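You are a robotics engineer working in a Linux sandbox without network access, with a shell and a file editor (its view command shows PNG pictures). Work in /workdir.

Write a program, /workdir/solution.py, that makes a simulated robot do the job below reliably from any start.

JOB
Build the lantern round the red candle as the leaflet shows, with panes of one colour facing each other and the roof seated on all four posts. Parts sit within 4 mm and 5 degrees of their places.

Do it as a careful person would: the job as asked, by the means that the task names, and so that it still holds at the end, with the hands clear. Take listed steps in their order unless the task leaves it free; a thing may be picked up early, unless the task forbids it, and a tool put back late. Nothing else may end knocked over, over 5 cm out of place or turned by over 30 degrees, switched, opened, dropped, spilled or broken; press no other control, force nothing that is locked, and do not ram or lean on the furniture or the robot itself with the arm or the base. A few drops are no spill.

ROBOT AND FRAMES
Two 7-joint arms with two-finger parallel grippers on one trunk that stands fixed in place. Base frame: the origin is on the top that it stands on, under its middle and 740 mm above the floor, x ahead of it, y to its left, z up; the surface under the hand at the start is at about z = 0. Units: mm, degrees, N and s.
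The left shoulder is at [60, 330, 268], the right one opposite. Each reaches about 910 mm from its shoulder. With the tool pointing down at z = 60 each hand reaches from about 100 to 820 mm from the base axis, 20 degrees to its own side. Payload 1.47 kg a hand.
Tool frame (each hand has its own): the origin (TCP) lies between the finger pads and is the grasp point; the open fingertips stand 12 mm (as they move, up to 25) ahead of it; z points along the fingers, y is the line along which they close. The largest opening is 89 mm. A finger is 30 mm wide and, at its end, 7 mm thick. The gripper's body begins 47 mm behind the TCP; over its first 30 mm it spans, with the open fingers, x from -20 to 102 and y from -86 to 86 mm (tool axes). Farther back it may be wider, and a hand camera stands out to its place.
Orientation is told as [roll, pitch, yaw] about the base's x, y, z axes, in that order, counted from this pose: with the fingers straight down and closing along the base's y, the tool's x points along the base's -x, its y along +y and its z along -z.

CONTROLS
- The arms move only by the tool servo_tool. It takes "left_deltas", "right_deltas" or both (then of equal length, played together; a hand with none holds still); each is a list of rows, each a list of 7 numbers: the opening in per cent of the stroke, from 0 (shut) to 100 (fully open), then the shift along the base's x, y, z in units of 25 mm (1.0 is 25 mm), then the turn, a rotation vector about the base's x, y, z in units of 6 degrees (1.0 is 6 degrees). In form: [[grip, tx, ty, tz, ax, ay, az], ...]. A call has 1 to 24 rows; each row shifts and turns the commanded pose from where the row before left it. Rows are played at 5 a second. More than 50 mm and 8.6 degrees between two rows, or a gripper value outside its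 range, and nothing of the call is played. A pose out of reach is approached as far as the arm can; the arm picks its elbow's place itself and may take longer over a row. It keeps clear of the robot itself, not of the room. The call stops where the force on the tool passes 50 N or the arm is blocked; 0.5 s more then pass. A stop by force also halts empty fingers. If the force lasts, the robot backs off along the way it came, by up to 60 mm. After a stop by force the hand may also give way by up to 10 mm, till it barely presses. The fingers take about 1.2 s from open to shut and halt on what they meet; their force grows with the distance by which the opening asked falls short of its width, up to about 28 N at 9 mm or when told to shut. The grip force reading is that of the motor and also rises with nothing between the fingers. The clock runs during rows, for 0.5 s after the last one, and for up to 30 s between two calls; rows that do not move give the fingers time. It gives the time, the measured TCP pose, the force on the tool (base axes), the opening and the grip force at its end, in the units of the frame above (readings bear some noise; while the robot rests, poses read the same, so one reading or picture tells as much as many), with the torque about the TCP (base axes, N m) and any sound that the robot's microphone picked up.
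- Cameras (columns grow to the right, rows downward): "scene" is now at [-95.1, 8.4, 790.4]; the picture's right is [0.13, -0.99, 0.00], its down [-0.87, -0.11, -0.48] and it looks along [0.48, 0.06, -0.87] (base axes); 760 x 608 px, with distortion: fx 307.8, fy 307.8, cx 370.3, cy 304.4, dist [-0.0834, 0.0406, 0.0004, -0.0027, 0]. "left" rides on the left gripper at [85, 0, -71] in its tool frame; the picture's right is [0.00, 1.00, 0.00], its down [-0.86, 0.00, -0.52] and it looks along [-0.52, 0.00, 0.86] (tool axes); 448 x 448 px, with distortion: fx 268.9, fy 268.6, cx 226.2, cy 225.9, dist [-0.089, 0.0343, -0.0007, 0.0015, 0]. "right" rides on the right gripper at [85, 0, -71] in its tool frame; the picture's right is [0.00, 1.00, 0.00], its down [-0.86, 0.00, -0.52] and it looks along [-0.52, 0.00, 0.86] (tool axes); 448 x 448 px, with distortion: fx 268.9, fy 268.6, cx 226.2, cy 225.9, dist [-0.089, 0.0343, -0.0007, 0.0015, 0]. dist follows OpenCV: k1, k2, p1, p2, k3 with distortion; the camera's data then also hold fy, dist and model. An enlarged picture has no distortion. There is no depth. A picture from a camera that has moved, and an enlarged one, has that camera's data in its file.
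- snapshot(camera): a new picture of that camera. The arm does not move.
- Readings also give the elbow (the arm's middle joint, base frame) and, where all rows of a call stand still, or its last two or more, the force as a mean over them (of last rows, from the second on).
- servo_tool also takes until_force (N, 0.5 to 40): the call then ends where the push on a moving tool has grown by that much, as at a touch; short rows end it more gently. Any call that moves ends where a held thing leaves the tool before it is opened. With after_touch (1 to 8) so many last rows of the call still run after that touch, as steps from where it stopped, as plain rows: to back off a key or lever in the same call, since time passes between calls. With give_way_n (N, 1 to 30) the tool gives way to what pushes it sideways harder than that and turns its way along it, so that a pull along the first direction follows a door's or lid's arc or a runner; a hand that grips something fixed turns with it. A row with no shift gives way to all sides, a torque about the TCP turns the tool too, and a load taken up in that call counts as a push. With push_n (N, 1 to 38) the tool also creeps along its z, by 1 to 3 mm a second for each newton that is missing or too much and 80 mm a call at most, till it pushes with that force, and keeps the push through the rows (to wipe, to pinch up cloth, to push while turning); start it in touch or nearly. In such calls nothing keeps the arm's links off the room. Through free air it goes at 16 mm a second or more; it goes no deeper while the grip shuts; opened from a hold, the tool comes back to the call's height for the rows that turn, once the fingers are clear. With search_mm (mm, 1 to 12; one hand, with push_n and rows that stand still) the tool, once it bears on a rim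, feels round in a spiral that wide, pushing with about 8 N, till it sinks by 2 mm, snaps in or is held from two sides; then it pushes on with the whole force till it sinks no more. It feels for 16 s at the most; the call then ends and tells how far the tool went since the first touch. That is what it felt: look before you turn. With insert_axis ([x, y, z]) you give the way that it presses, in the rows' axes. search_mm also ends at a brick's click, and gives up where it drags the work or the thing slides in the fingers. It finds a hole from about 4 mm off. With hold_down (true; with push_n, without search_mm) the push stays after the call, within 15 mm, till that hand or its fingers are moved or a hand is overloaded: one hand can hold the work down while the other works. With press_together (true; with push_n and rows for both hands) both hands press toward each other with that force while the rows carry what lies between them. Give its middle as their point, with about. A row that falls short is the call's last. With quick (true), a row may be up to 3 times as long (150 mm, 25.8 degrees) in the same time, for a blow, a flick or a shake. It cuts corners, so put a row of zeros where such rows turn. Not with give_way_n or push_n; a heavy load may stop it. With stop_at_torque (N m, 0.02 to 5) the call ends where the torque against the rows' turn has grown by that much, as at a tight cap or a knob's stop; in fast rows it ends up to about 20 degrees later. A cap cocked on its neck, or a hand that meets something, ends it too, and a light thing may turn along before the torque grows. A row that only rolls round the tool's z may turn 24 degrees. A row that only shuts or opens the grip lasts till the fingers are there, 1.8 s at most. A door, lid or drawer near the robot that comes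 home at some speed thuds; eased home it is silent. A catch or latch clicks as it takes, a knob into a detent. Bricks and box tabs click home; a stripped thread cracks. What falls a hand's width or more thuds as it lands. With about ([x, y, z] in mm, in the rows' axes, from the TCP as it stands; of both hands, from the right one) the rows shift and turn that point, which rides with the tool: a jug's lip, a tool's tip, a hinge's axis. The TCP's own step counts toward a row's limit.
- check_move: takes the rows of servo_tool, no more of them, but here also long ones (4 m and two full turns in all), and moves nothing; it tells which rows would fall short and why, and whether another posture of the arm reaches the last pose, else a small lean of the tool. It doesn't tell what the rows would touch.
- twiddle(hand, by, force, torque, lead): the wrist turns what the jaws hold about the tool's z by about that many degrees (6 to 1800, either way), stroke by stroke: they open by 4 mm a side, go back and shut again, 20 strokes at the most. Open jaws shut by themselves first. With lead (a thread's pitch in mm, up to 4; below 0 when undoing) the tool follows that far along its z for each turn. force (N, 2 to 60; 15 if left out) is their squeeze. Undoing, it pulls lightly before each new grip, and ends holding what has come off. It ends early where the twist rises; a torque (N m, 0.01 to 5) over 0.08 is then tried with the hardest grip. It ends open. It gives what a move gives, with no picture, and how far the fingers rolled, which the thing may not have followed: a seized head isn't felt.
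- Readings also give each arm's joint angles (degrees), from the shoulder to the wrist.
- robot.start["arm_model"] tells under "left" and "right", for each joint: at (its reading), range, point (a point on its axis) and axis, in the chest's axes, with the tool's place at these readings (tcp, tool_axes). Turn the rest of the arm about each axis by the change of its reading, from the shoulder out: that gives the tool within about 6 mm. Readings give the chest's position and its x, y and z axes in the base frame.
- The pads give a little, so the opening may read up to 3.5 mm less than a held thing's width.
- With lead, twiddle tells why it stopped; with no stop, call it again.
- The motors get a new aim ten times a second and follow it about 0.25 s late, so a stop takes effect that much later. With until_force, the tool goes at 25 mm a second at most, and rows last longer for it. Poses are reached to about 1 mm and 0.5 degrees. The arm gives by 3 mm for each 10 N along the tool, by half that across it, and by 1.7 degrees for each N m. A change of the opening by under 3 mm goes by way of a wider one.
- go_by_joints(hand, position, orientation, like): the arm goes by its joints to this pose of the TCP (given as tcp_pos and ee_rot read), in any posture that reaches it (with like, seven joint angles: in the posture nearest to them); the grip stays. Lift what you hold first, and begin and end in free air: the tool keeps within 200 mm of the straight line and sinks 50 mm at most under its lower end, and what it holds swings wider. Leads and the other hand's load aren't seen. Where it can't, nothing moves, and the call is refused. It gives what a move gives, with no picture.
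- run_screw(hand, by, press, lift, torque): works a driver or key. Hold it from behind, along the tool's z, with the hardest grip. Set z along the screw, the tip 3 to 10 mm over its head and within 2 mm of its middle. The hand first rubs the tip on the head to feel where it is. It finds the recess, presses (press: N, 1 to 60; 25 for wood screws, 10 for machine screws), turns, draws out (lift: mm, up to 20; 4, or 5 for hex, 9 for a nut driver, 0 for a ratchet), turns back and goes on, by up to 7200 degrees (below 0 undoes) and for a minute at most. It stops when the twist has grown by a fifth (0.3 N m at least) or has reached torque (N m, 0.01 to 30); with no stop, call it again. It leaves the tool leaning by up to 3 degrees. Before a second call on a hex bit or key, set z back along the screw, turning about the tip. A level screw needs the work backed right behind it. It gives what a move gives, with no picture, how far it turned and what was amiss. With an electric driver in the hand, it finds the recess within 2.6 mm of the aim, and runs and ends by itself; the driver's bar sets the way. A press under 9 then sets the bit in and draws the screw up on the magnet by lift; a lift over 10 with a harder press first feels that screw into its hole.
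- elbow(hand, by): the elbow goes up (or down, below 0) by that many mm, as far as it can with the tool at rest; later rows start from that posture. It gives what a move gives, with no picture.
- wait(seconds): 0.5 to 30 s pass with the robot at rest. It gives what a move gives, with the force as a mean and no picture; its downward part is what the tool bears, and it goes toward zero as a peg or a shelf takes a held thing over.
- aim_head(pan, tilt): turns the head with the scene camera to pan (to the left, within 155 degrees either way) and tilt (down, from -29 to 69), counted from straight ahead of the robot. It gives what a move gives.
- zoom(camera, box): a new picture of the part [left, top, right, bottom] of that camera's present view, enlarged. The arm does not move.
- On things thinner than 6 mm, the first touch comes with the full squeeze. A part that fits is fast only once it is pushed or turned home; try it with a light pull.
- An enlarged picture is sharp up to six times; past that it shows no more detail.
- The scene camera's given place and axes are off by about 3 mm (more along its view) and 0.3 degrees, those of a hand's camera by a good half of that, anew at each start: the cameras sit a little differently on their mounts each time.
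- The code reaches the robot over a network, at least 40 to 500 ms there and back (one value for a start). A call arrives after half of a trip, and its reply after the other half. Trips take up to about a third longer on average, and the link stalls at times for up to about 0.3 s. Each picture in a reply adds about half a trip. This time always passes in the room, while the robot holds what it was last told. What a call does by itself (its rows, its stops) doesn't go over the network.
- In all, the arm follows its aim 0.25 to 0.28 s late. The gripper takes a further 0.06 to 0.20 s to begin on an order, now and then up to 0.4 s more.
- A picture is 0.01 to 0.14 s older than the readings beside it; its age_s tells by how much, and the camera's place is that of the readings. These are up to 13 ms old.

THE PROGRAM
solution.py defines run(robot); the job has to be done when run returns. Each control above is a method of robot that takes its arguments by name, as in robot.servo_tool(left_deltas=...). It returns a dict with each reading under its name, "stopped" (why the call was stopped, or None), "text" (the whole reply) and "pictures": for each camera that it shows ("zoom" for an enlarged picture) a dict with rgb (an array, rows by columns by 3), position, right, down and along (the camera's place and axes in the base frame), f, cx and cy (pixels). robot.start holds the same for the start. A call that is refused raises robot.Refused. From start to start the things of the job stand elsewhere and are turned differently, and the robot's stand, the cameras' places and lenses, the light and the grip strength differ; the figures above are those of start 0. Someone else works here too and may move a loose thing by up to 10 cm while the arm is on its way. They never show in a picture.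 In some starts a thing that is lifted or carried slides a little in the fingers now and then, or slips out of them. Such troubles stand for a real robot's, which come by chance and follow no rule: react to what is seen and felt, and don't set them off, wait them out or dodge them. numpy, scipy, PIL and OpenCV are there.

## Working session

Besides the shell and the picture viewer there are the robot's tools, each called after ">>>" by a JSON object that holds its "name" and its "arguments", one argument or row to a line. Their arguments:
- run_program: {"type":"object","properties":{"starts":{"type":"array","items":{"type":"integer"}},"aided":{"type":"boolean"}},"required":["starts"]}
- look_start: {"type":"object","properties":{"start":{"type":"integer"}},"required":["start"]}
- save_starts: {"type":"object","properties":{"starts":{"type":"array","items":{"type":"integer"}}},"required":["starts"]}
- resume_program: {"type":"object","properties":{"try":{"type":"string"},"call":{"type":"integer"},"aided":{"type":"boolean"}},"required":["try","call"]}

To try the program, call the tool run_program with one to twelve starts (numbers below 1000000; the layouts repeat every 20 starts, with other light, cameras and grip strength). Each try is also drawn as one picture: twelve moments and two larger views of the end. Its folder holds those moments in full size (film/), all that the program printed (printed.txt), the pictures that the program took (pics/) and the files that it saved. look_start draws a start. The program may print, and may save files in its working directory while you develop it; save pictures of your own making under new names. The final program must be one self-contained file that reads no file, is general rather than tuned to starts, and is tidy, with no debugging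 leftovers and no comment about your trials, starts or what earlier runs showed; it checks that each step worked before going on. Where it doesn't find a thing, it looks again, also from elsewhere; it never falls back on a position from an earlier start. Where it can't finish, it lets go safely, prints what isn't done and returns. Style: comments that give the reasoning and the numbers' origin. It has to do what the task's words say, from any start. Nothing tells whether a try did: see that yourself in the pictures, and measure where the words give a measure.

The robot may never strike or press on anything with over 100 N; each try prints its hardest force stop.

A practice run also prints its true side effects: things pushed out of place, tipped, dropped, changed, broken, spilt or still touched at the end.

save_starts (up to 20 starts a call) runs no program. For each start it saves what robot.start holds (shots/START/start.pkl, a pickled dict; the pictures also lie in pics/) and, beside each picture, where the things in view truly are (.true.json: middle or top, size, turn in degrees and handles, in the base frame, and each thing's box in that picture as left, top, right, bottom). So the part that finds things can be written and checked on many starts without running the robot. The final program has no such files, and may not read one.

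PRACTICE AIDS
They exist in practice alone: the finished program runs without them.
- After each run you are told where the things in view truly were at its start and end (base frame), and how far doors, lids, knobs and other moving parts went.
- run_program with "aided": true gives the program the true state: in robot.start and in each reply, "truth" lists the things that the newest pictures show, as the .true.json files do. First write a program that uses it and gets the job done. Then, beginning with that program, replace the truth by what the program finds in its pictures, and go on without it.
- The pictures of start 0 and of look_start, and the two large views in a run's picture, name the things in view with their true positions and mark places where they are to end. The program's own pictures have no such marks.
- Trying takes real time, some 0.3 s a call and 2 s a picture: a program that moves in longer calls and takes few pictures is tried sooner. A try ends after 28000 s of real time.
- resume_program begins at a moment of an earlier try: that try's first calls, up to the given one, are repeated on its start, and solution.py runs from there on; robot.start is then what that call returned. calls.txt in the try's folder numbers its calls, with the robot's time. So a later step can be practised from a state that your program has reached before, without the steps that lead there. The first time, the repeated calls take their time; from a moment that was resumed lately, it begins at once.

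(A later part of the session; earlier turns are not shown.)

```bash
cd /workdir; wc -l src/*.py; ls runs | tail -20; cat dev/build.sh; cat dev/brief.sh
```

```text
   150 src/10_geometry.py
   135 src/20_parts.py
   331 src/30_vision.py
   163 src/35_stray.py
   316 src/40_arm.py
   408 src/50_bench.py
   698 src/60_build.py
  2201 total
022_start9
023_start1
023_start12
023_start5
023_start9
024_start1
025_start1
025_start8
026_start5
026_start8
027_start5
027_start8
028_start20
028_start22
028_start23
028_start24
028_start35
028_start36
028_start37
028_start39
#!/bin/bash
cd /workdir; cat src/[0-9]*.py > solution.py
if [ "$1" = dev ]; then cat dev/hooks.py >> solution.py; fi
if [ -n "$2" ]; then cat $2 >> solution.py; fi
python3 -m py_compile solution.py && wc -l solution.py
#!/bin/bash
# brief.sh RUN [extra grep]
for d in /workdir/runs/$1_start*; do echo "== ${d##*start}"; grep "DROP\|^Trouble\|scouted\|>> hand_over\|>> stow\|RECOV\|FAILED\|SLIP\|STOP${2:+\\|$2}" $d/log.txt | grep -v "slipped out" | sed 's/np.float64//; s/array//g' | cut -c1-110 | awk '/scouted/{if(p&&$0~/scouted 0\.[6-9]/&&p~/scouted 0\.[6-9]/){p=$0;next} if(p)print p; p=$0; next} {if(p)print p; p=""; print} END{if(p)print p}'; done
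```

```bash
cd /workdir; cat src/10_geometry.py src/20_parts.py src/40_arm.py
```

```text
import itertools
from collections import namedtuple
from contextlib import suppress

import cv2
import numpy as np
from scipy import ndimage
from scipy.optimize import least_squares
from scipy.spatial import KDTree
from scipy.spatial.transform import Rotation

# ----------------------------------------------------------------------------------------------
# Poses are 4 x 4 matrices; lengths are in mm, angles in degrees.
# ----------------------------------------------------------------------------------------------

X, Y, Z = np.eye(3)


def pose(position=(0, 0, 0), yaw=0.0):
    c, s = np.cos(np.radians(yaw)), np.sin(np.radians(yaw))
    T = np.eye(4)
    T[:2, :2] = [[c, -s], [s, c]]
    T[:3, 3] = position
    return T


def step(d):
    """The pose for six numbers: a shift and a rotation vector."""
    T = pose(d[:3])
    T[:3, :3] = Rotation.from_rotvec(np.asarray(d[3:], float), degrees=True).as_matrix()
    return T


def unstep(T):
    return np.r_[T[:3, 3], Rotation.from_matrix(T[:3, :3]).as_rotvec(degrees=True)]


def turn(axis, angle):
    return step(np.r_[0, 0, 0, np.asarray(axis) * angle])


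def swing(a, b):
    """The least turn that takes the direction a to b."""
    axis = np.cross(a, b)
    return turn(unit(axis), np.degrees(np.arctan2(norm(axis), a @ b)))


def inv(T):
    return np.linalg.inv(T)


def apply(T, points):
    return np.asarray(points, float) @ T[:3, :3].T + T[:3, 3]


def at(T):
    return T[:3, 3].copy()


def shifted(T, shift):
    return pose(shift) @ T


def at_height(T, z):
    return shifted(T, Z * (z - T[2, 3]))


def norm(v):
    return np.linalg.norm(v, axis=-1)


def unit(v):
    return v / (norm(v)[..., None] + 1e-12)


def wrap(angle, period=360.0):
    return (angle + period / 2) % period - period / 2


def yaw_of(T):
    """The turn about the vertical that is left when the tilt is taken out."""
    return np.degrees(np.arctan2(T[1, 0] - T[0, 1], T[0, 0] + T[1, 1]))


def tilt_of(T):
    return np.degrees(np.arccos(np.clip(T[2, 2], -1, 1)))


def upright(T):
    return pose(at(T), yaw_of(T))


def nearest_alike(T, like, period):
    """Of the poses of a symmetric part, the one that is turned most nearly as `like`."""
    return T @ pose(yaw=period * round(yaw_of(inv(T) @ like) / period))


def apart(A, B):
    """The distance between two poses, seen from above."""
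    return norm(at(A)[:2] - at(B)[:2])


def same_place(A, B):
    """Whether two poses of a part agree at its top and further down."""
    return norm(apply(A, [0 * Z, -100 * Z]) - apply(B, [0 * Z, -100 * Z])).max() < 12


CORNERS = np.array(list(itertools.product((-1, 1), repeat=3)), float)


class Box(namedtuple("Box", "frame half")):
    @staticmethod
    def between(low, high):
        low, high = np.array(low, float), np.array(high, float)
        return Box(pose((low + high) / 2), abs(high - low) / 2)

    @staticmethod
    def along(a, b, radius):
        return Box(shifted(swing(Z, b - a), (a + b) / 2), np.array([radius, radius, norm(b - a) / 2]))

    def moved(self, T):
        return Box(T @ self.frame, self.half)

    def grown(self, margin):
        return Box(self.frame, self.half + margin)

    def corners(self):
        return apply(self.frame, CORNERS * self.half)

    def dots(self):
        """Points all over the box, 12 mm apart at most."""
        axes = [np.linspace(-h, h, int(h / 6) + 2) for h in self.half]
        grid = np.stack(np.meshgrid(*axes), -1).reshape(-1, 3)
        return apply(self.frame, grid[np.isclose(abs(grid), self.half).any(1)])

    def distance(self, points):
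        """From points to the box; below zero inside it."""
        over = abs(apply(inv(self.frame), points)) - self.half
        return norm(np.maximum(over, 0)) + np.minimum(over.max(-1), 0)

    def hides(self, eye, points):
        """Which points the box hides from the eye."""
        local = inv(self.frame)
        origin = apply(local, eye)
        ray = apply(local, points) - origin + 1e-9
        a, b = (-self.half - origin) / ray, (self.half - origin) / ray
        enter, leave = np.minimum(a, b).max(1), np.maximum(a, b).min(1)
        return (enter < leave) & (enter < 1) & (leave > 0)


# ----------------------------------------------------------------------------------------------
# The kit. All sizes were measured on the parts in enlarged pictures.
# ----------------------------------------------------------------------------------------------

FOOT_TOP = 24.0
SOCKET = 48.0            # from the foot's middle to a socket's, along either side
SOCKET_DEPTH = 16.0
RECESS_DEPTH = 8.0
CANDLE_HEIGHT = 70.0
POST_LENGTH = 150.0
POST_TOP = FOOT_TOP - SOCKET_DEPTH + POST_LENGTH
GROOVE_FLOOR = 5.0       # from a post's axis; grooves are 4 mm wide and 4 mm deep
PANE_WIDTH, PANE_HEIGHT = 85.0, 120.0
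ROOF_HEIGHT = 65.0
ROOF_SOCKET_DEPTH = 10.0
RACK_TOP, RACK_FLOOR = 30.0, 8.0
POST_HOLES = (-82.5, -27.5, 27.5, 82.5)
PANE_SLOTS = (-66.0, -22.0, 22.0, 66.0)


def rectangle(a, b, middle=(0, 0)):
    return np.array([(a, -b), (a, b), (-a, b), (-a, -b)], float) + middle


def circle(radius):
    angle = np.radians(np.arange(0, 360, 7.5))
    return radius * np.c_[np.cos(angle), np.sin(angle)]


class Shape:
    """A part as a camera sees it: points on its edges, and the solids that fill its outline."""

    def __init__(self, paint, spacing, period=360, inner=0.4):
        self.paint, self.spacing, self.period = paint, spacing, period
        self.inner = inner                 # how surely edges within the outline show
        self.samples = np.zeros((0, 14))   # point, tangent, both faces' normals, bevel, smooth
        self.solids = []                   # corner points of convex pieces
        self.boxes = []                    # the same pieces, roughly, for hiding and clearance
        self.load = []                     # room where other parts may stand on it

    def edge(self, p, q, a, b, bevel=0.0, smooth=False, spacing=None):
        """An edge from p to q between faces with normals a and b. A smooth one belongs to a
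        curved face and shows only where it is the outline."""
        p, q = np.array(p, float), np.array(q, float)
        count = max(1, round(norm(q - p) / (spacing or self.spacing)))
        rows = [np.r_[p + (q - p) * (i + 0.5) / count, unit(q - p), a, b, bevel, smooth]
                for i in range(count)]
        self.samples = np.vstack([self.samples, rows])
        return self

    def prism(self, outline, low, high, bevel=0.0, rim_spacing=None):
        for before, p, q in zip(np.roll(outline, 1, 0), outline, np.roll(outline, -1, 0)):
            side, last = (unit(np.cross([*d, 0], Z)) for d in (q - p, p - before))
            self.edge([*p, high], [*q, high], side, Z, bevel, spacing=rim_spacing)
            self.edge([*p, low], [*q, low], side, -Z, bevel, spacing=rim_spacing)
            smooth = side @ last > 0.9
            self.edge([*p, low], [*p, high], side, last, 0 if smooth else bevel, smooth)
        self.solids.append(np.array([[*p, z] for p in outline for z in (low, high)]))
        self.boxes.append(Box.between([*outline.min(0), low], [*outline.max(0), high]))
        return self

    def pocket(self, outline, z):
        """The rim of a hole in a top face."""
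        for p, q in zip(outline, np.roll(outline, -1, 0)):
            self.edge([*p, z], [*q, z], unit(np.cross(Z, [*(q - p), 0])), Z, spacing=3.5)
        return self

    def placed(self, T, margin=0.0):
        return [box.moved(T).grown(margin) for box in self.boxes]

    def corners(self, T):
        return apply(T, np.vstack(self.solids))


def make_foot():
    shape = Shape("dark", 4, period=90, inner=1).prism(rectangle(66, 66), 0, FOOT_TOP)
    for middle in rectangle(SOCKET, SOCKET):
        shape.pocket(rectangle(9.5, 9.5, middle), FOOT_TOP)
    return shape.pocket(circle(26), FOOT_TOP)


def make_roof():
    """A plate, a hipped top on it, and a chamfered knob."""
    shape = Shape("copper", 4, period=90).prism(rectangle(66, 66), -ROOF_HEIGHT, -52)
    shape.prism(circle(14), -24, -3)
    shape.solids.append(np.r_[np.c_[rectangle(62, 62), [-52] * 4],
                              np.c_[rectangle(17, 17), [-24] * 4]])
    shape.boxes.append(Box.between([-40, -40, -52], [40, 40, -38]))
    return shape


def make_rack(a, b, holes, height):
    shape = Shape("wood", 5, period=180).prism(rectangle(a, b), 0, RACK_TOP)
    shape.load = [Box.between([x - holes[1], -holes[2], RACK_TOP], [x + holes[1], holes[2], height])
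                  for x in holes[0]]
    return shape


def make_groove():
    """The edges that a groove in its +x face adds to a post."""
    shape = Shape(None, 0.6)
    shape.edge([GROOVE_FLOOR, -1.4, 0], [GROOVE_FLOOR, 1.4, 0], X, Z)
    for side in (-1, 1):
        shape.edge([5.6, 2 * side, 0], [8.0, 2 * side, 0], -side * Y, Z)
    return shape


# The foot and the racks have their origin under their middle. Parts that get carried have it in
# the middle of their top, where the fingers hold them. A post's grooves face its +x and +y; a
# pane's width runs along its x.
FOOT = make_foot()
POST_RACK = make_rack(110, 35, (POST_HOLES, 11, 11), RACK_FLOOR + POST_LENGTH)
PANE_RACK = make_rack(90, 55, (PANE_SLOTS, 5, 44), RACK_FLOOR + PANE_HEIGHT)
CANDLE = Shape("red", 4, period=1, inner=0.25).prism(circle(25), -CANDLE_HEIGHT, 0, bevel=1.0)
POST = Shape("wood", 5, period=90).prism(rectangle(9, 9), -POST_LENGTH, 0, 0.6, rim_spacing=1.2)
PANE = Shape(None, 4, period=180).prism(rectangle(PANE_WIDTH / 2, 1.5), -PANE_HEIGHT, 0)
ROOF = make_roof()
GROOVE = make_groove()

NAMES = {FOOT: "foot", POST_RACK: "post block", PANE_RACK: "pane block", CANDLE: "candle",
         POST: "post", PANE: "pane", ROOF: "roof"}
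LENGTH = {CANDLE: CANDLE_HEIGHT, POST: POST_LENGTH, PANE: PANE_HEIGHT, ROOF: ROOF_HEIGHT}
RACKS = {POST: POST_RACK, PANE: PANE_RACK}


def middle_of(shape, T):
    return apply(T, -LENGTH[shape] / 2 * Z)


def flipped(shape, T):
    """The pose with the part's other end as its top."""
    return T @ pose(-LENGTH[shape] * Z) @ turn(X, 180)



# ----------------------------------------------------------------------------------------------
# The arms. A hand's pose is the TCP with the axes that ee_rot tells: for a hand that points down,
# z is up, the fingers close along y and the camera stands out toward -x.
# ----------------------------------------------------------------------------------------------

class Trouble(Exception):
    """A step went wrong; a new look may mend it."""


class Slipped(Trouble):
    """The part has left the fingers."""

    def __init__(self, shape, place):
        super().__init__(f"the {NAMES[shape]} has slipped out of the fingers")
        self.shape, self.place = shape, place


STROKE = 89.0
SHOULDER_HEIGHT = 268.0
WRIST = 247.0                            # from the TCP back to the last bend, by the arm's model
FREE, LOADED, SLOW = 40.0, 24.0, 6.0     # mm a row: empty hand, with a part, close to things

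# Where the hand is to be, and its yaw counted on through full turns, which the wrist cares about.
Stop = namedtuple("Stop", "pose yaw")


def tip_length(opening):
    """How far the fingertips stand ahead of the TCP: they come forward as they shut."""
    return 25 - 13 * (opening / STROKE) ** 2


def finger_boxes(opening):
    """The two fingers first, then their thicker roots and the links that carry them."""
    gap, tip = opening / 2, tip_length(opening)
    return [Box.between([-x, side * (gap + near), low], [x, side * (gap + far), high])
            for x, near, far, low, high in ((15.5, 0, 8.5, -tip, 38 - tip),
                                            (16.5, 3, 15, 14 - tip, 42 - tip),
                                            (20, 5, 32, 34 - tip, 50), (20, 5, 44, 47, 80))
            for side in (-1, 1)]


# The gripper's housing and the wrist, the camera on its stalk, the trunk's pedestal and bar, and
# the room that the arms keep free for the head's mast.
HAND_BODY = [Box.between([-40, -56, 50], [40, 56, 170]), Box.between([-52, -52, 170], [52, 52, 330])]
HAND_CAMERA = Box.between([-103, -18, 47], [-40, 18, 130])
TRUNK = [Box.between([-45, -45, 0], [45, 45, 100]), Box.between([-120, -24, 88], [78, 24, 120])]
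MAST = Box.between([-35, -35, 100], [35, 35, 500])


def hand_boxes(opening):
    return [*finger_boxes(opening), *HAND_BODY, HAND_CAMERA]


def hull(hand, opening):
    return apply(hand, np.vstack([box.corners() for box in hand_boxes(opening)]))


def rows_between(start, goal, opening, stride, degrees=8.0, ease=False):
    """servo_tool rows along the straight line between two stops."""
    shift = at(goal.pose) - at(start.pose)
    spin = goal.yaw - start.yaw
    lean = [Rotation.from_matrix((pose(yaw=-s.yaw) @ s.pose)[:3, :3]) for s in (start, goal)]
    tilt = (lean[0].inv() * lean[1]).as_rotvec()
    angle = abs(spin) + np.degrees(norm(tilt))
    count = int(np.ceil(max(norm(shift) / stride, angle / degrees, 1e-3)))
    # Half rows at both ends spare a held part the jerk.
    shares = np.r_[0.5, np.ones(count), 0.5] if ease and count > 1 else np.ones(count)
    marks = np.r_[0, np.cumsum(shares)] / shares.sum()
    turns = [Rotation.from_euler("z", start.yaw + spin * m, degrees=True) * lean[0]
             * Rotation.from_rotvec(tilt * m) for m in marks]
    # Any turn at all scatters the hand's angles anew, so none is asked where none is needed.
    return [[100 * opening / STROKE, *(shift * share / 25),
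             *((b * a.inv()).as_rotvec(degrees=True) / 6 * (angle > 0.02))]
            for share, a, b in zip(np.diff(marks), turns, turns[1:])]


class Arm:
    def __init__(self, robot, side):
        self.robot, self.side = robot, side
        self.sign = 1 if side == "left" else -1
        self.shoulder = np.array([60.0, 330.0 * self.sign, 0.0])      # seen from above
        self.partner = None
        self.opening = STROKE
        self.yaw = 0.0
        self.read(robot.start)
        self.yaw += 360 * round((self.easy_yaw(self.pose) + self.sign * self.joints[6] - self.yaw)
                                / 360)
        self.aim = at(self.pose)           # where the commanded pose is believed to be
        self.shape = self.hold = None      # what the fingers hold, and its pose in the hand
        self.held_width = 0.0              # the opening that reads on it
        self.free_width = STROKE           # and one that lets it go
        picture = robot.start["pictures"][side]
        self.lens, self.white = Lens(picture), View(picture).white
        self.camera = inv(self.pose) @ self.lens.stated
        self.mount = np.eye(4)
        self.calibrated = False

    def read(self, reply):
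        self.pose = pose(reply[self.side + "_tcp_pos"])
        self.pose[:3, :3] = Rotation.from_euler("xyz", reply[self.side + "_ee_rot"],
                                                degrees=True).as_matrix()
        self.yaw += wrap(yaw_of(self.pose) - self.yaw)
        self.width = reply[self.side + "_gripper_width"]
        self.joints = reply[self.side + "_joint angles"]
        self.elbow = np.array(reply[self.side + "_elbow"], float)
        self.force = np.array(reply.get(self.side + "_mean force",
                                        reply[self.side + "_contact_force"]), float)

    def hand(self):
        return [box.moved(self.pose) for box in finger_boxes(self.width + 0.6) + HAND_BODY]

    def limbs(self):
        """Boxes round the column, the shoulder's housing, the upper arm and the forearm."""
        base = pose(self.shoulder, -self.sign * self.joints[0])
        return [Box.between([-65, -65, 0], [65, 65, 200]).moved(base),
                Box.between([-65, -110, 200], [65, 110, 335]).moved(base),
                Box.along(self.shoulder + SHOULDER_HEIGHT * Z, self.elbow, 70),
                Box.along(self.elbow, apply(self.pose, WRIST * Z), 60)]

    def bearing(self, T):
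        """The direction and the distance of a pose from the shoulder."""
        x, y, _ = at(T) - self.shoulder
        return np.degrees(np.arctan2(y, x)), np.hypot(x, y)

    def easy_yaw(self, T):
        """The yaw that leaves the last joint in the middle of its range at this place."""
        return self.bearing(T @ pose(WRIST * Z))[0] + 180 * self.sign

    def stop(self, T, near=None):
        """A stop at the pose, wound up as nearly as can be to the yaw `near` (or the present)."""
        near = self.yaw if near is None else near
        return Stop(T, near + wrap(yaw_of(T) - near))

    def stretch(self, T):
        """From the shoulder to the end of the forearm, which is 76 mm short of the hand's axis.
        By the arm's model the elbow allows 135 to 645 mm."""
        wrist = T @ pose(WRIST * Z)
        return np.hypot(self.bearing(wrist)[1] - 76, wrist[2, 3] - SHOULDER_HEIGHT)

    def elbow_out(self, T):
        """How far to its side the elbow stands. With the hand close by, the upper arm (298 mm; the
        forearm is 351) leans back, and so outward if the hand is inward."""
        wrist, d = T @ pose(WRIST * Z), self.stretch(T)
        bearing, radius = self.bearing(wrist)
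        rise = np.arctan2(wrist[2, 3] - SHOULDER_HEIGHT, radius - 76) \
            + np.arccos(np.clip((298 ** 2 + d ** 2 - 351 ** 2) / (2 * 298 * d), -1, 1))
        return self.sign * (self.shoulder[1] + 298 * np.cos(rise) * np.sin(np.radians(bearing)))

    def windings(self, T):
        """The stops at a pose that the joints may allow; the elbow's swing helps the last one."""
        if tilt_of(T) > 57 or not 130 < self.stretch(T) < 650:
            return []
        easy = self.easy_yaw(T)
        stops = [self.stop(T, easy + full) for full in (-360, 0, 360)]
        return [stop for stop in stops if abs(stop.yaw - easy) < 195]

    def strain(self, stop, coming=None):
        """How awkward a stop is for the wrist and the elbow, coming from a yaw."""
        stretch = self.stretch(stop.pose)
        return (3 * max(0, abs(stop.yaw - self.easy_yaw(stop.pose)) - 130) + 2 * tilt_of(stop.pose)
                + max(0, stretch - 450) + 3 * max(0, 185 - stretch)
                + 3 * max(0, self.elbow_out(stop.pose) - 440)
                + (0 if coming is None else 0.15 * abs(stop.yaw - coming)))

    def here(self):
        return Stop(shifted(self.pose, self.aim - at(self.pose)), self.yaw)

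    def part(self):
        return self.pose @ self.hold

    def lowest(self):
        """The height of the lowest point of the held part, or else of the fingers."""
        points = self.shape.corners(self.part()) if self.shape else self.hand()[0].corners()
        return points[:, 2].min()

    def tip(self):
        """The middle of the held part's lower end."""
        return apply(self.part(), -LENGTH[self.shape] * Z)

    # -- moving

    def lift_elbow(self):
        """Near its shoulder the arm leans back, to whichever side it was last turned: toward a
        wall, maybe. Lifting the elbow brings it back in line with the hand."""
        side = unit(np.cross(Z, apply(self.pose, WRIST * Z) - self.shoulder))
        if abs((self.elbow - self.shoulder) @ side) > 50:
            with suppress(self.robot.Refused):
                self.read(self.robot.elbow(hand=self.side, by=150))

    def play(self, rows, wary=False, **options):
        """Plays rows; warily, a few at a time with an eye on the elbow. Gives why they were
        stopped, or None."""
        count = 5 if wary else 24
        for first in range(0, len(rows), count):
            some = np.array(rows[first:first + count], float)
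            reply = self.robot.servo_tool(**{self.side + "_deltas": some.tolist()}, **options)
            self.yaw += 6 * some[:, 6].sum() * (not reply["stopped"])
            self.read(reply)
            # Each move ends about 0.5 mm off by chance and up to 2 mm off by the way it came; a
            # reading is trusted in part, so that the chance share isn't chased.
            self.aim += 25 * some[:, 1:4].sum(0)
            miss = at(self.pose) - self.aim
            self.aim += miss if reply["stopped"] or norm(miss) > 4 else 0.6 * miss
            if self.shape and (self.width < 0.5 * self.held_width
                               or "left the tool" in (reply["stopped"] or "")):
                shape, self.shape = self.shape, None
                raise Slipped(shape, at(self.pose))
            if reply["stopped"]:
                return reply["stopped"]
            if wary:
                self.lift_elbow()
        return None

    def move(self, *goals, stride=None, **options):
        """Through poses or stops, where nothing should be in the way."""
        rows, last = [], self.here()
        for goal in goals:
            goal = goal if isinstance(goal, Stop) else self.stop(goal, last.yaw)
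            rows += rows_between(last, goal, self.opening,
                                 stride or (LOADED if self.shape else FREE), ease=bool(self.shape))
            last = goal
        stopped = self.play(rows, **options)
        if stopped and "left the tool" in stopped:     # late word of a slip that is known already
            return self.move(*goals, stride=stride, **options)
        if not stopped and norm(at(self.pose) - at(last.pose)) > 8:
            stopped = self.play(rows_between(self.here(), last, self.opening, LOADED, 4))
        if stopped or norm(at(self.pose) - at(last.pose)) > 8:
            raise Trouble(f"the {self.side} arm {'met something' if stopped else 'fell short'}")

    def shift_to(self, position, stride=None):
        self.move(shifted(self.pose, position - at(self.pose)), stride=stride)

    def draw_back(self, distance, stride=10):
        self.shift_to(self.aim + distance * self.pose[:3, 2], stride)

    def feel_to(self, position, force=3.0, stride=1.2):
        """A straight move that ends at a touch. True if it did. The arm gives 0.3 mm a newton and
        stops 0.25 s late, so rows of 1.2 mm add some 5 N to the force asked for."""
        goal = Stop(shifted(self.pose, position - at(self.pose)), self.yaw)
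        return bool(self.play(rows_between(self.here(), goal, self.opening, stride),
                              until_force=force))

    def grip(self, opening):
        if opening > 0:
            self.shape = None
        self.opening = opening
        self.play([[100 * opening / STROKE, 0, 0, 0, 0, 0, 0]] * 3)

    def weigh(self):
        self.read(self.robot.wait(seconds=1.5))
        return -self.force[2]

    def reaches(self, stops):
        """Whether the arm can go through the stops, clear of itself and within its joints."""
        for stride, degrees in ((250, 90), (2000, 170)):
            rows = [row for a, b in zip([self.here()] + stops, stops)
                    for row in rows_between(a, b, STROKE, stride, degrees)]
            if len(rows) <= 24:
                break
        try:
            reply = self.robot.check_move(**{self.side + "_deltas": np.array(rows).tolist()})
        except self.robot.Refused:
            return False
        return "fall short" not in reply["text"]

    def crossing(self, start, goal, height, bulge):
        """Stops from `start` up to the height, across, and down to `goal`. The way across swings
        round the shoulder; `bulge` draws it toward that radius."""
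        (a0, r0), (a1, r1) = self.bearing(start.pose), self.bearing(goal.pose)
        z0, z1 = (max(height, s.pose[2, 3]) for s in (start, goal))
        stops = [Stop(at_height(start.pose, z0), start.yaw)] if z0 > start.pose[2, 3] + 1 else []
        legs = max(int(abs(a1 - a0) // 35) + 1, 3 if bulge else 1)
        lean = [unstep(pose(yaw=-s.yaw) @ s.pose)[3:] for s in (start, goal)]
        for m in np.arange(1, legs) / legs:
            radius, yaw = bulge or r0 + (r1 - r0) * m, start.yaw + (goal.yaw - start.yaw) * m
            place = apply(pose(self.shoulder, a0 + (a1 - a0) * m), [radius, 0, z0 + (z1 - z0) * m])
            stops.append(Stop(pose(place, yaw) @ turn(lean[0] + (lean[1] - lean[0]) * m, 1), yaw))
        if z1 > goal.pose[2, 3] + 1:
            stops.append(Stop(at_height(goal.pose, z1), goal.yaw))
        return [self.eased(stop) for stop in stops] + [goal]

    def eased(self, stop):
        """The stop, with the hand leaning toward the shoulder if the arm is at full stretch."""
        lean = np.degrees(np.clip(self.stretch(stop.pose) - 615, 0, 45) / WRIST)
        axis = unit(np.cross(Z, self.shoulder - at(stop.pose)))
        return Stop(pose(at(stop.pose)) @ turn(axis, lean) @ shifted(stop.pose, -at(stop.pose)),
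                    stop.yaw)

    def route(self, *legs):
        """The stops of a way through legs (stop, height to cross at) that the arm can go, or
        None."""
        for bulge in (None, 215, 340, 150):
            stops = [self.here()]
            for goal, height in legs:
                far = apart(stops[-1].pose, goal.pose) > 120
                stops += self.crossing(stops[-1], goal, height, bulge if far else None)
            if self.reaches(stops[1:]):
                return stops[1:]
        return None

    # -- looking

    def look(self, points=None):
        """A picture from the hand's camera, enlarged to the points."""
        self.lens.frame = self.pose @ self.camera @ self.mount
        if points is None:
            picture = self.robot.snapshot(camera=self.side)["pictures"][self.side]
        else:
            box = self.lens.box_round(points)
            picture = self.robot.zoom(camera=self.side, box=box)["pictures"]["zoom"]
        return View(picture, self.mount, [MAST, *self.robot_boxes()], self.white)

    def robot_boxes(self):
        return TRUNK + [box for arm in (self, self.partner) for box in arm.hand() + arm.limbs()]
```

```bash
cd /workdir; cat src/50_bench.py
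```

```text
# ----------------------------------------------------------------------------------------------
# The bench: what stands where, and how to find out.
# ----------------------------------------------------------------------------------------------

CLEAR = 185.0            # fingertips and carried parts cross at this height, over the posts
FLAT = np.array([1, 1, 0, 0, 0, 1.0])      # the pose numbers that are free on a table

# Where the parts stand in their blocks.
SLOTS = {POST: [pose([x, 0, RACK_FLOOR + POST_LENGTH]) for x in POST_HOLES],
         PANE: [pose([x, 0, RACK_FLOOR + PANE_HEIGHT], 90) for x in PANE_SLOTS]}

# Where they belong on the foot, in the leaflet's order. The grooves of each post face its
# neighbours; pane i stands between the posts i and i + 1.
PLACES = {(CANDLE, 0): pose([0, 0, FOOT_TOP - RECESS_DEPTH + CANDLE_HEIGHT]),
          **{(POST, i): pose(yaw=90 * i) @ pose([-SOCKET, -SOCKET, POST_TOP]) for i in range(4)},
          **{(PANE, i): pose(yaw=90 * i) @ pose([0, -SOCKET, FOOT_TOP + PANE_HEIGHT])
             for i in range(4)},
          (ROOF, 0): pose([0, 0, POST_TOP - ROOF_SOCKET_DEPTH + ROOF_HEIGHT])}

# A way that an arm might go: legs are (stop, height to cross at); the note tells what it is for.
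Way = namedtuple("Way", "cost arm legs note")


class Moved(Trouble):
    """Someone may have moved a thing."""

    def __init__(self, shape):
        super().__init__(f"the {NAMES[shape]} isn't where it was")
        self.shape = shape


class Missing(Trouble):
    def __init__(self, shape):
        super().__init__(f"the {NAMES[shape]} isn't standing anywhere in sight")
        self.shape = shape


class OutOfReach(Trouble):
    def __init__(self, shape):
        super().__init__(f"no arm can take the {NAMES[shape]} from where it is")


def around(shape, T, margin):
    return np.vstack([box.corners() for box in shape.placed(T, margin)])


def standing(shape, T=np.eye(4)):
    return at_height(upright(T), LENGTH.get(shape, 0))


def stands(shape, T):
    return tilt_of(T) < 4 and abs(T[2, 3] - LENGTH[shape]) < 4


class Bench:
    def __init__(self, robot):
        self.robot = robot
        self.arms = left, right = Arm(robot, "left"), Arm(robot, "right")
        left.partner, right.partner = right, left
        self.busy = {left, right}          # the arms that aren't parked
        self.overview = None               # the head's last whole picture
        self.where = {}                    # the foot, the blocks and loose parts, as last seen
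        self.stale = set()                 # those of them that may have gone from there
        self.far = 280.0                   # the kit lies short of this x, the leaflet beyond it
        self.stock = {POST: [0, 1, 2, 3], PANE: [0, 1, 2, 3]}      # slots believed to be filled
        self.placed = {}                   # key of PLACES -> the part's pose on the foot

    @property
    def foot(self):
        return self.where[FOOT]

    def place(self, key):
        return self.foot @ PLACES[key]

    def in_rack(self, shape, slot):
        return self.where[RACKS[shape]] @ SLOTS[shape][slot]

    def built(self, arm=None, but=None):
        """Boxes for what is in the way of a look at the lantern: the parts on the foot and the
        one in the fingers. The dark foot shows through the panes, a post doesn't."""
        boxes = [box for key in self.placed if key != but and (but or key[0] is not PANE)
                 for box in key[0].placed(self.place(key), 0 if key[0] is PANE else 1)]
        if arm and arm.shape:
            boxes += arm.shape.placed(arm.part(), 0.2 if arm.shape is PANE else 1.5)
        return boxes

    def things(self, but=None):
        """All that is known to be there, as (shape, pose), but for the part at a pose."""
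        things = list(self.where.items())
        things += [(shape, self.in_rack(shape, slot)) for shape, slots in self.stock.items()
                   if RACKS[shape] in self.where for slot in slots]
        things += [(key[0], self.place(key)) for key in self.placed]
        return [(shape, T) for shape, T in things if but is None or not same_place(T, but)]

    # -- room for the hands

    def obstacles(self, but=None):
        """Points all over the things, and over those parts of the robot that stay put."""
        boxes = [box for shape, T in self.things(but) for box in shape.placed(T)]
        boxes += [Box.along(arm.shoulder, arm.shoulder + 330 * Z, 42) for arm in self.arms]
        return np.vstack([box.dots() for box in [*boxes, *TRUNK, MAST]])

    def trespass(self, points):
        """How far points may reach into the leaflet, which leans back from just behind the kit, or
        into a wall: one stands 200 mm or more behind the kit, one 600 mm or more to the right."""
        x, y, z = points.T
        return max(0, (x - 0.7 * z).max() - self.far - 10, x.max() - self.far - 185, -580 - y.min())

    def crowding(self, hand, opening, obstacles):
        """How badly a hand stands to what is around it; infinite if it would touch."""
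        corners = hull(hand, opening)
        near = obstacles[((obstacles > corners.min(0) - 20) & (obstacles < corners.max(0) + 20)).all(1)]
        room = min(box.moved(hand).distance(near).min(initial=20) for box in hand_boxes(opening))
        # Fingertips may be sent a little into the table: they stop at its touch.
        if room < 1 or corners[:16, 2].min() < -4 or corners[16:, 2].min() < 3:
            return np.inf
        return 20 * max(0, 18 - room) + 12 * self.trespass(corners)

    def stops_at(self, arm, hand, opening, obstacles):
        """(cost, stop) for each way in which the arm may stand with its hand at a pose."""
        stops = arm.windings(hand)
        crowding = self.crowding(hand, opening, obstacles) if stops else np.inf
        return [(crowding + arm.strain(stop), stop) for stop in stops if crowding < np.inf]

    def free_spots(self, shape):
        """The few best places to stand a part on bare table: roomy, and between the arms."""
        grid = np.mgrid[150:self.far:30, -300:301:30].reshape(2, -1).T
        room = np.minimum(KDTree(self.obstacles()[:, :2]).query(grid)[0], self.far - grid[:, 0])
        room -= norm(shape.corners(np.eye(4))[:, :2]).max()
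        costs = np.where(room > 8, 4 * np.maximum(0, 70 - room) + norm(grid - [300, 0]) / 2, np.inf)
        spots = []
        while len(spots) < 4 and costs.min() < np.inf:
            best = grid[costs.argmin()]
            spots.append((costs.min(), standing(shape, pose([*best, 0]))))
            costs[norm(grid - best) < 80] = np.inf
        return spots

    # -- the arms' turns

    def cruise(self, arm):
        """The height at which the TCP crosses the table."""
        hang = norm(arm.tip() - at(arm.pose)) if arm.shape else 25
        return hang + CLEAR + (50 if (ROOF, 0) in self.placed else 0)

    def park(self, arm):
        """Out at its own side, clear of the other arm and of the head's view."""
        home = pose([330, 450 * arm.sign, 390])
        easy = arm.easy_yaw(home)
        yaws = [np.clip(arm.yaw, easy - reach, easy + reach) for reach in (120, 60, 0)]
        stops = next(filter(None, (arm.route((Stop(home @ pose(yaw=yaw), yaw), 330))
                                   for yaw in yaws)), None)
        if stops is None:
            raise Trouble(f"the {arm.side} arm finds no way aside")
        self.go(arm, stops)
        self.busy.discard(arm)

    def use(self, arm):
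        if arm.partner in self.busy:
            self.park(arm.partner)

    def go(self, arm, stops):
        """Along a route. Far under the crossing height the hand feels its way, for not all that
        stands on the table is mapped."""
        self.busy.add(arm)
        low = len(stops) > 1 and stops[-1].pose[2, 3] < self.cruise(arm) - 15
        arm.move(*stops[:-1] if low else stops,
                 wary=not arm.shape and arm.bearing(stops[-1].pose)[1] < 370)
        if not arm.shape:
            arm.lift_elbow()
        if low:
            arm.move(stops[-1], stride=4, until_force=5)

    def choose(self, ways, together=False):
        """The cheapest of the ways that its arm can go, and the stops along it; else None twice.
        Where a stop fails, those like it are likely to fail too, and get dearer."""
        def marks(stop):
            return np.r_[at(stop.pose) / 50, stop.yaw / 40, stop.pose[:2, 2] / 0.2]

        costs = np.array([way.cost for way in ways] + [np.inf])
        for _ in range(20):
            if costs.min() == np.inf:
                break
            way = ways[costs.argmin()]
            if not together:
                self.use(way.arm)
            stops = way.arm.route(*way.legs)
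            if stops:
                return way, stops
            leg = -1 if len(way.legs) == 1 or way.arm.route(*way.legs[:-1]) else -2
            unlike = np.array([norm(marks(other.legs[leg][0]) - marks(way.legs[leg][0]))
                               if other.arm is way.arm else np.inf for other in ways])
            costs[:-1] += np.where(unlike < 0.1, np.inf, 200 * np.exp(-unlike ** 2))
        return None, None

    def watch(self, T, height, ahead, yaws=range(0, 360, 30), arms=None):
        """Takes a hand `ahead` mm past a place, so that its camera is nearly over it. Gives the
        arm. `yaws` are the hand's turns to choose from."""
        ways = []
        for arm, yaw in itertools.product(arms or self.arms, yaws):
            hand = pose(at(T) * [1, 1, 0], yaw) @ pose([ahead, 0, height])
            eye = at(hand @ arm.camera)
            # The trunk or an arm's own column may stand between the camera and the place.
            hidden = any(box.hides(eye, at(T)[None]).any()
                         for box in [MAST, *TRUNK, arm.limbs()[0], arm.partner.limbs()[0]])
            cost = abs(arm.bearing(T)[1] - 380) / 4 + 25 * (arm not in self.busy) \
                + 100 * (not arm.calibrated) + 500 * hidden
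            ways += [Way(cost + arm.strain(stop, arm.yaw), arm, [(stop, self.cruise(arm))], None)
                     for stop in arm.windings(hand)
                     if arm.elbow_out(hand) < 475 and not self.trespass(hull(hand, STROKE))]
        way, stops = self.choose(ways)
        if way is None:
            raise Trouble(f"no hand can get over {at(T).round()}")
        self.go(way.arm, stops)
        return way.arm

    # -- finding things

    def scene(self, points=None):
        """A picture from the head, enlarged to the points."""
        blockers = self.arms[0].robot_boxes()
        if points is None:
            picture = self.robot.snapshot(camera="scene")["pictures"]["scene"]
            self.overview = View(picture, blockers=blockers)
            return self.overview
        picture = self.robot.zoom(camera="scene", box=self.overview.box_round(points))
        return View(picture["pictures"]["zoom"], blockers=blockers, white=self.overview.white)

    def lookouts(self):
        """Ways to take a picture of the table: from the head, turned this way and that, then
        from the hands, place by place."""
        for arm in self.arms:
            self.use(arm)
        yield self.scene
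        # The head sits behind its axis, so a pan shifts the viewpoint as well.
        for pan in (35.0, -35.0, 0.0):
            self.robot.aim_head(pan=pan, tilt=62.0)
            yield self.scene
        for arm in self.arms:
            for x, y in ((300, 480), (380, 260), (300, 60), (150, 170), (480, 450), (480, 60)):
                with suppress(Trouble):
                    yield self.watch(pose([x, y * arm.sign, 0]), 400, -20, arms=[arm]).look

    def recognise(self, shape, view, look):
        """Notes where the thing is, if it stands on the table in this view."""
        last = self.where.get(shape)
        for rough in spot(view, shape, standing(shape), least=0.25)[:3]:
            blockers = [box.moved(rough @ inv(last)) for box in self.built()] \
                if shape is FOOT and self.placed else []
            found = fit(shape, rough, [look(around(shape, rough, 15))], (3, 3, 3, 0.3, 0.3, 3),
                        blockers)
            # One block passes for the other with a support of up to 0.6.
            if found.support > (0.68 if shape in RACKS.values() else 0.6) and found.count > 60:
                T = standing(shape, found.pose)
                self.where[shape] = T if last is None else nearest_alike(T, last, shape.period)
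                self.stale.discard(shape)
                if shape not in LENGTH:
                    self.far = max(self.far, shape.corners(T)[:, 0].max())
                return True
        return False

    def locate(self, shape):
        """Where a thing stands on the table; it is looked for if that isn't known."""
        if shape in self.stale or shape not in self.where:
            if not any(self.recognise(shape, look(), look) for look in self.lookouts()):
                raise Missing(shape)
        return self.where[shape]

    def refresh(self, arm, shape, spread=3.0, views=()):
        """A close look at a thing on the table from where the hand is, unless it is hidden."""
        guess = self.where[shape]
        views = [arm.look(around(shape, guess, 3 * spread)), *views]
        # To a camera that isn't calibrated, the table is a little higher or lower, and aslant.
        afloat = np.array([0, 0, 2, 0.2, 0.2, 0]) * (not arm.calibrated)
        blockers = self.built(arm) if shape is FOOT else []
        found = max((fit(shape, guess, views, FLAT * s + afloat, blockers) for s in (1, spread)),
                    key=lambda found: found.support)
        if found.count > 40:
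            if found.support < 0.42:
                raise Moved(shape)
            self.where[shape] = standing(shape, found.pose)
        return self.where[shape]

    def calibrate(self, arm):
        """Sights the foot from several sides and two heights, to learn how the camera sits. An arm
        that can't get round the foot goes without, and only fetches."""
        self.use(arm)
        easy = arm.easy_yaw(self.foot)
        sightings, misses = [], 0
        for yaw, offset in ((-85, (10, 40, 300)), (-85, (-20, -35, 210)), (0, (40, 35, 210)),
                            (0, (-40, -40, 300)), (85, (60, -30, 300)), (85, (0, 35, 210)),
                            (130, (40, 0, 260)), (45, (70, 0, 240)), (-45, (70, 0, 280)),
                            (-130, (40, 0, 230))):
            yaw = easy + yaw * arm.sign
            goal = Stop(pose(at(self.foot), yaw) @ pose(offset), yaw)
            stops = arm.route((goal, self.cruise(arm))) if len(sightings) < 6 else None
            if stops is None:
                continue
            self.go(arm, stops)
            if not sightings:
                arm.white = arm.look().table_colour()
            view = arm.look(around(FOOT, self.foot, 18))
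            first = fit(FOOT, self.foot, [view], (6, 6, 2, 0.3, 0.3, 3), self.built())
            found = fit(FOOT, first.pose, [view], (2, 2, 2, 1, 1, 1), self.built())
            if found.count > 180 and found.support > 0.7:
                self.where[FOOT] = standing(FOOT, found.pose)
                sightings.append((view, found))
            elif found.count > 180 and (misses := misses + 1) > 2:
                raise Moved(FOOT)
        if len(sightings) >= 3:
            mount, foot, misfit = calibrate(sightings, self.foot)
            if misfit > 8:
                raise Moved(FOOT)
            arm.mount, arm.calibrated, self.where[FOOT] = mount, True, foot

    # -- posts and panes

    def sight_post(self, arm, guess, spread, blockers=()):
        """The pose of a post whose top faces the hand, grooves and all, or None."""
        view = arm.look(apply(guess, CORNERS * (12 + 2 * spread)))
        found = fit(POST, guess, [view], (spread, spread, 0.5, 0.5, 0.5, 2), blockers)
        return groove_turn(found.pose, [view], blockers) if found.support > 0.5 else None

    def measure_post(self, arm, corner):
        """Where the top of a post in the lantern is: it can lean in its socket."""
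        key = POST, corner % 4
        view = arm.look(apply(self.place(key), CORNERS * 16))
        found = max((fit(POST, self.place(key), [view], (s, s, 0.3, 0.4 * s, 0.4 * s, 1.5),
                         self.built(arm, key)) for s in (1, 2.5)), key=lambda f: round(f.support * 6))
        if found.support < 0.45:
            raise Trouble("a post isn't standing in its socket")
        self.placed[key] = inv(self.foot) @ found.pose
        return found.pose

    def read_panes(self, arm):
        """The colour of each pane in the block, by slot. From over the block's middle no pane
        covers another."""
        poses = [self.in_rack(PANE, slot) for slot in range(4)]
        view = arm.look(np.vstack([around(PANE, T, 8) for T in poses]))
        block = PANE_RACK.placed(self.where[PANE_RACK], -0.3)
        colours = {}
        for slot, T in enumerate(poses):
            # A pane leans by 2 degrees either way; halfway up, its face shows whichever it is.
            support = max(fit(PANE, T @ pose(-109 * Z) @ turn(X, lean) @ pose(109 * Z), [view],
                              (1, 0.5, 0.3, 0.3, 0.3, 0.5), block).support for lean in (-2, 2))
            _, tint, _ = view.tint_at(apply(T, np.linspace([-32, 0, -53], [32, 0, -53], 17)))
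            _, _, light = view.tint_at(apply(T, np.linspace([-32, 0, -98], [32, 0, -98], 17)))
            # An empty slot is under 0.25 times as bright as the table, a filled one over 0.37.
            # Amber has a saturation over 0.28, frosted under 0.11.
            if support > 0.4 and light > 0.3:
                colours[slot] = "amber" if tint > 0.18 else "frosted"
        return colours

    # -- parts that have fallen

    def scout(self, shape, near, radius, colour, guesses=()):
        """Pictures the table round a place from as many of four sides as can be. Gives the best
        fit of a stray part there."""
        def fitting(T):
            x, _, z = shape.corners(T).T
            # Behind the kit is the leaflet, with drawings of the parts.
            return (z.min() > -4 and (x - 0.7 * z).min() < self.far + 40
                    and colour in (None, colour and pane_colour(T, views, self.built())))

        place = pose([min(near[0], self.far + 10), max(near[1], -450), 0])
        region = np.c_[circle(radius) + near[:2], [0] * 48]
        for arm in self.arms:
            arm.opening = STROKE
        arm = self.watch(place, 380, -45)
        views = [arm.look(region)]
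        easy = arm.easy_yaw(place)
        for yaw in sorted(easy + wrap(arm.yaw + np.array([90, 180, 270]) - easy)):
            with suppress(Trouble):
                views.append(self.watch(place, 380, -45, [yaw], [arm]).look(region))
        return pick_out(shape, views, self.things(), near, radius / (3 if guesses else 1), fitting, guesses)

    def wick_sign(self, candle):
        """How plainly the pale wick shows against the top of a candle that lies: over 0.4 if it is
        there, under 0.15 if not."""
        with suppress(Trouble):
            facing = np.degrees(np.arctan2(-candle[1, 2], -candle[0, 2]))
            arm = self.watch(candle @ pose(100 * Z), 215, 70, facing + np.arange(-90, 91, 30))
            view = arm.look(apply(candle, CORNERS * 30))
            face = apply(candle, np.mgrid[-12:12.1:0.5, -12:12.1:0.5, 0:1].reshape(3, -1).T)
            if view.shows(face).all():
                _, strength, _ = view.tint(view.sample(view.rgb, view.project(face)[None])[0])
                return 1 - np.percentile(strength, 0.5) / np.median(strength)
        return 0.25

    def find_stray(self, shape, near, colour=None):
        """Looks for a part that may lie in any pose: round `near`, and then all over the table.
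        Gives the pose, or None."""
        grid = [np.array([x, y, 0]) for x in (130, 390) for y in (-420, -140, 140, 420)]
        for place in [near, *sorted(grid, key=lambda p: norm(p - near))]:
            with suppress(Trouble):
                found = self.scout(shape, place, 210, colour)
                # Clutter gets a support of up to 0.5; so may a part with its length misplaced.
                if found.support > 0.4:
                    found = self.scout(shape, middle_of(shape, found.pose), 160, colour, [found.pose])
                if found.support > 0.62:
                    break
        else:
            return None
        ends = [found.pose, flipped(shape, found.pose)]
        if shape is CANDLE and 55 < tilt_of(found.pose) < 125:
            return max(ends, key=self.wick_sign)
        T = found.pose if shape is ROOF else min(ends, key=tilt_of)
        return standing(shape, T) if stands(shape, T) else T
```

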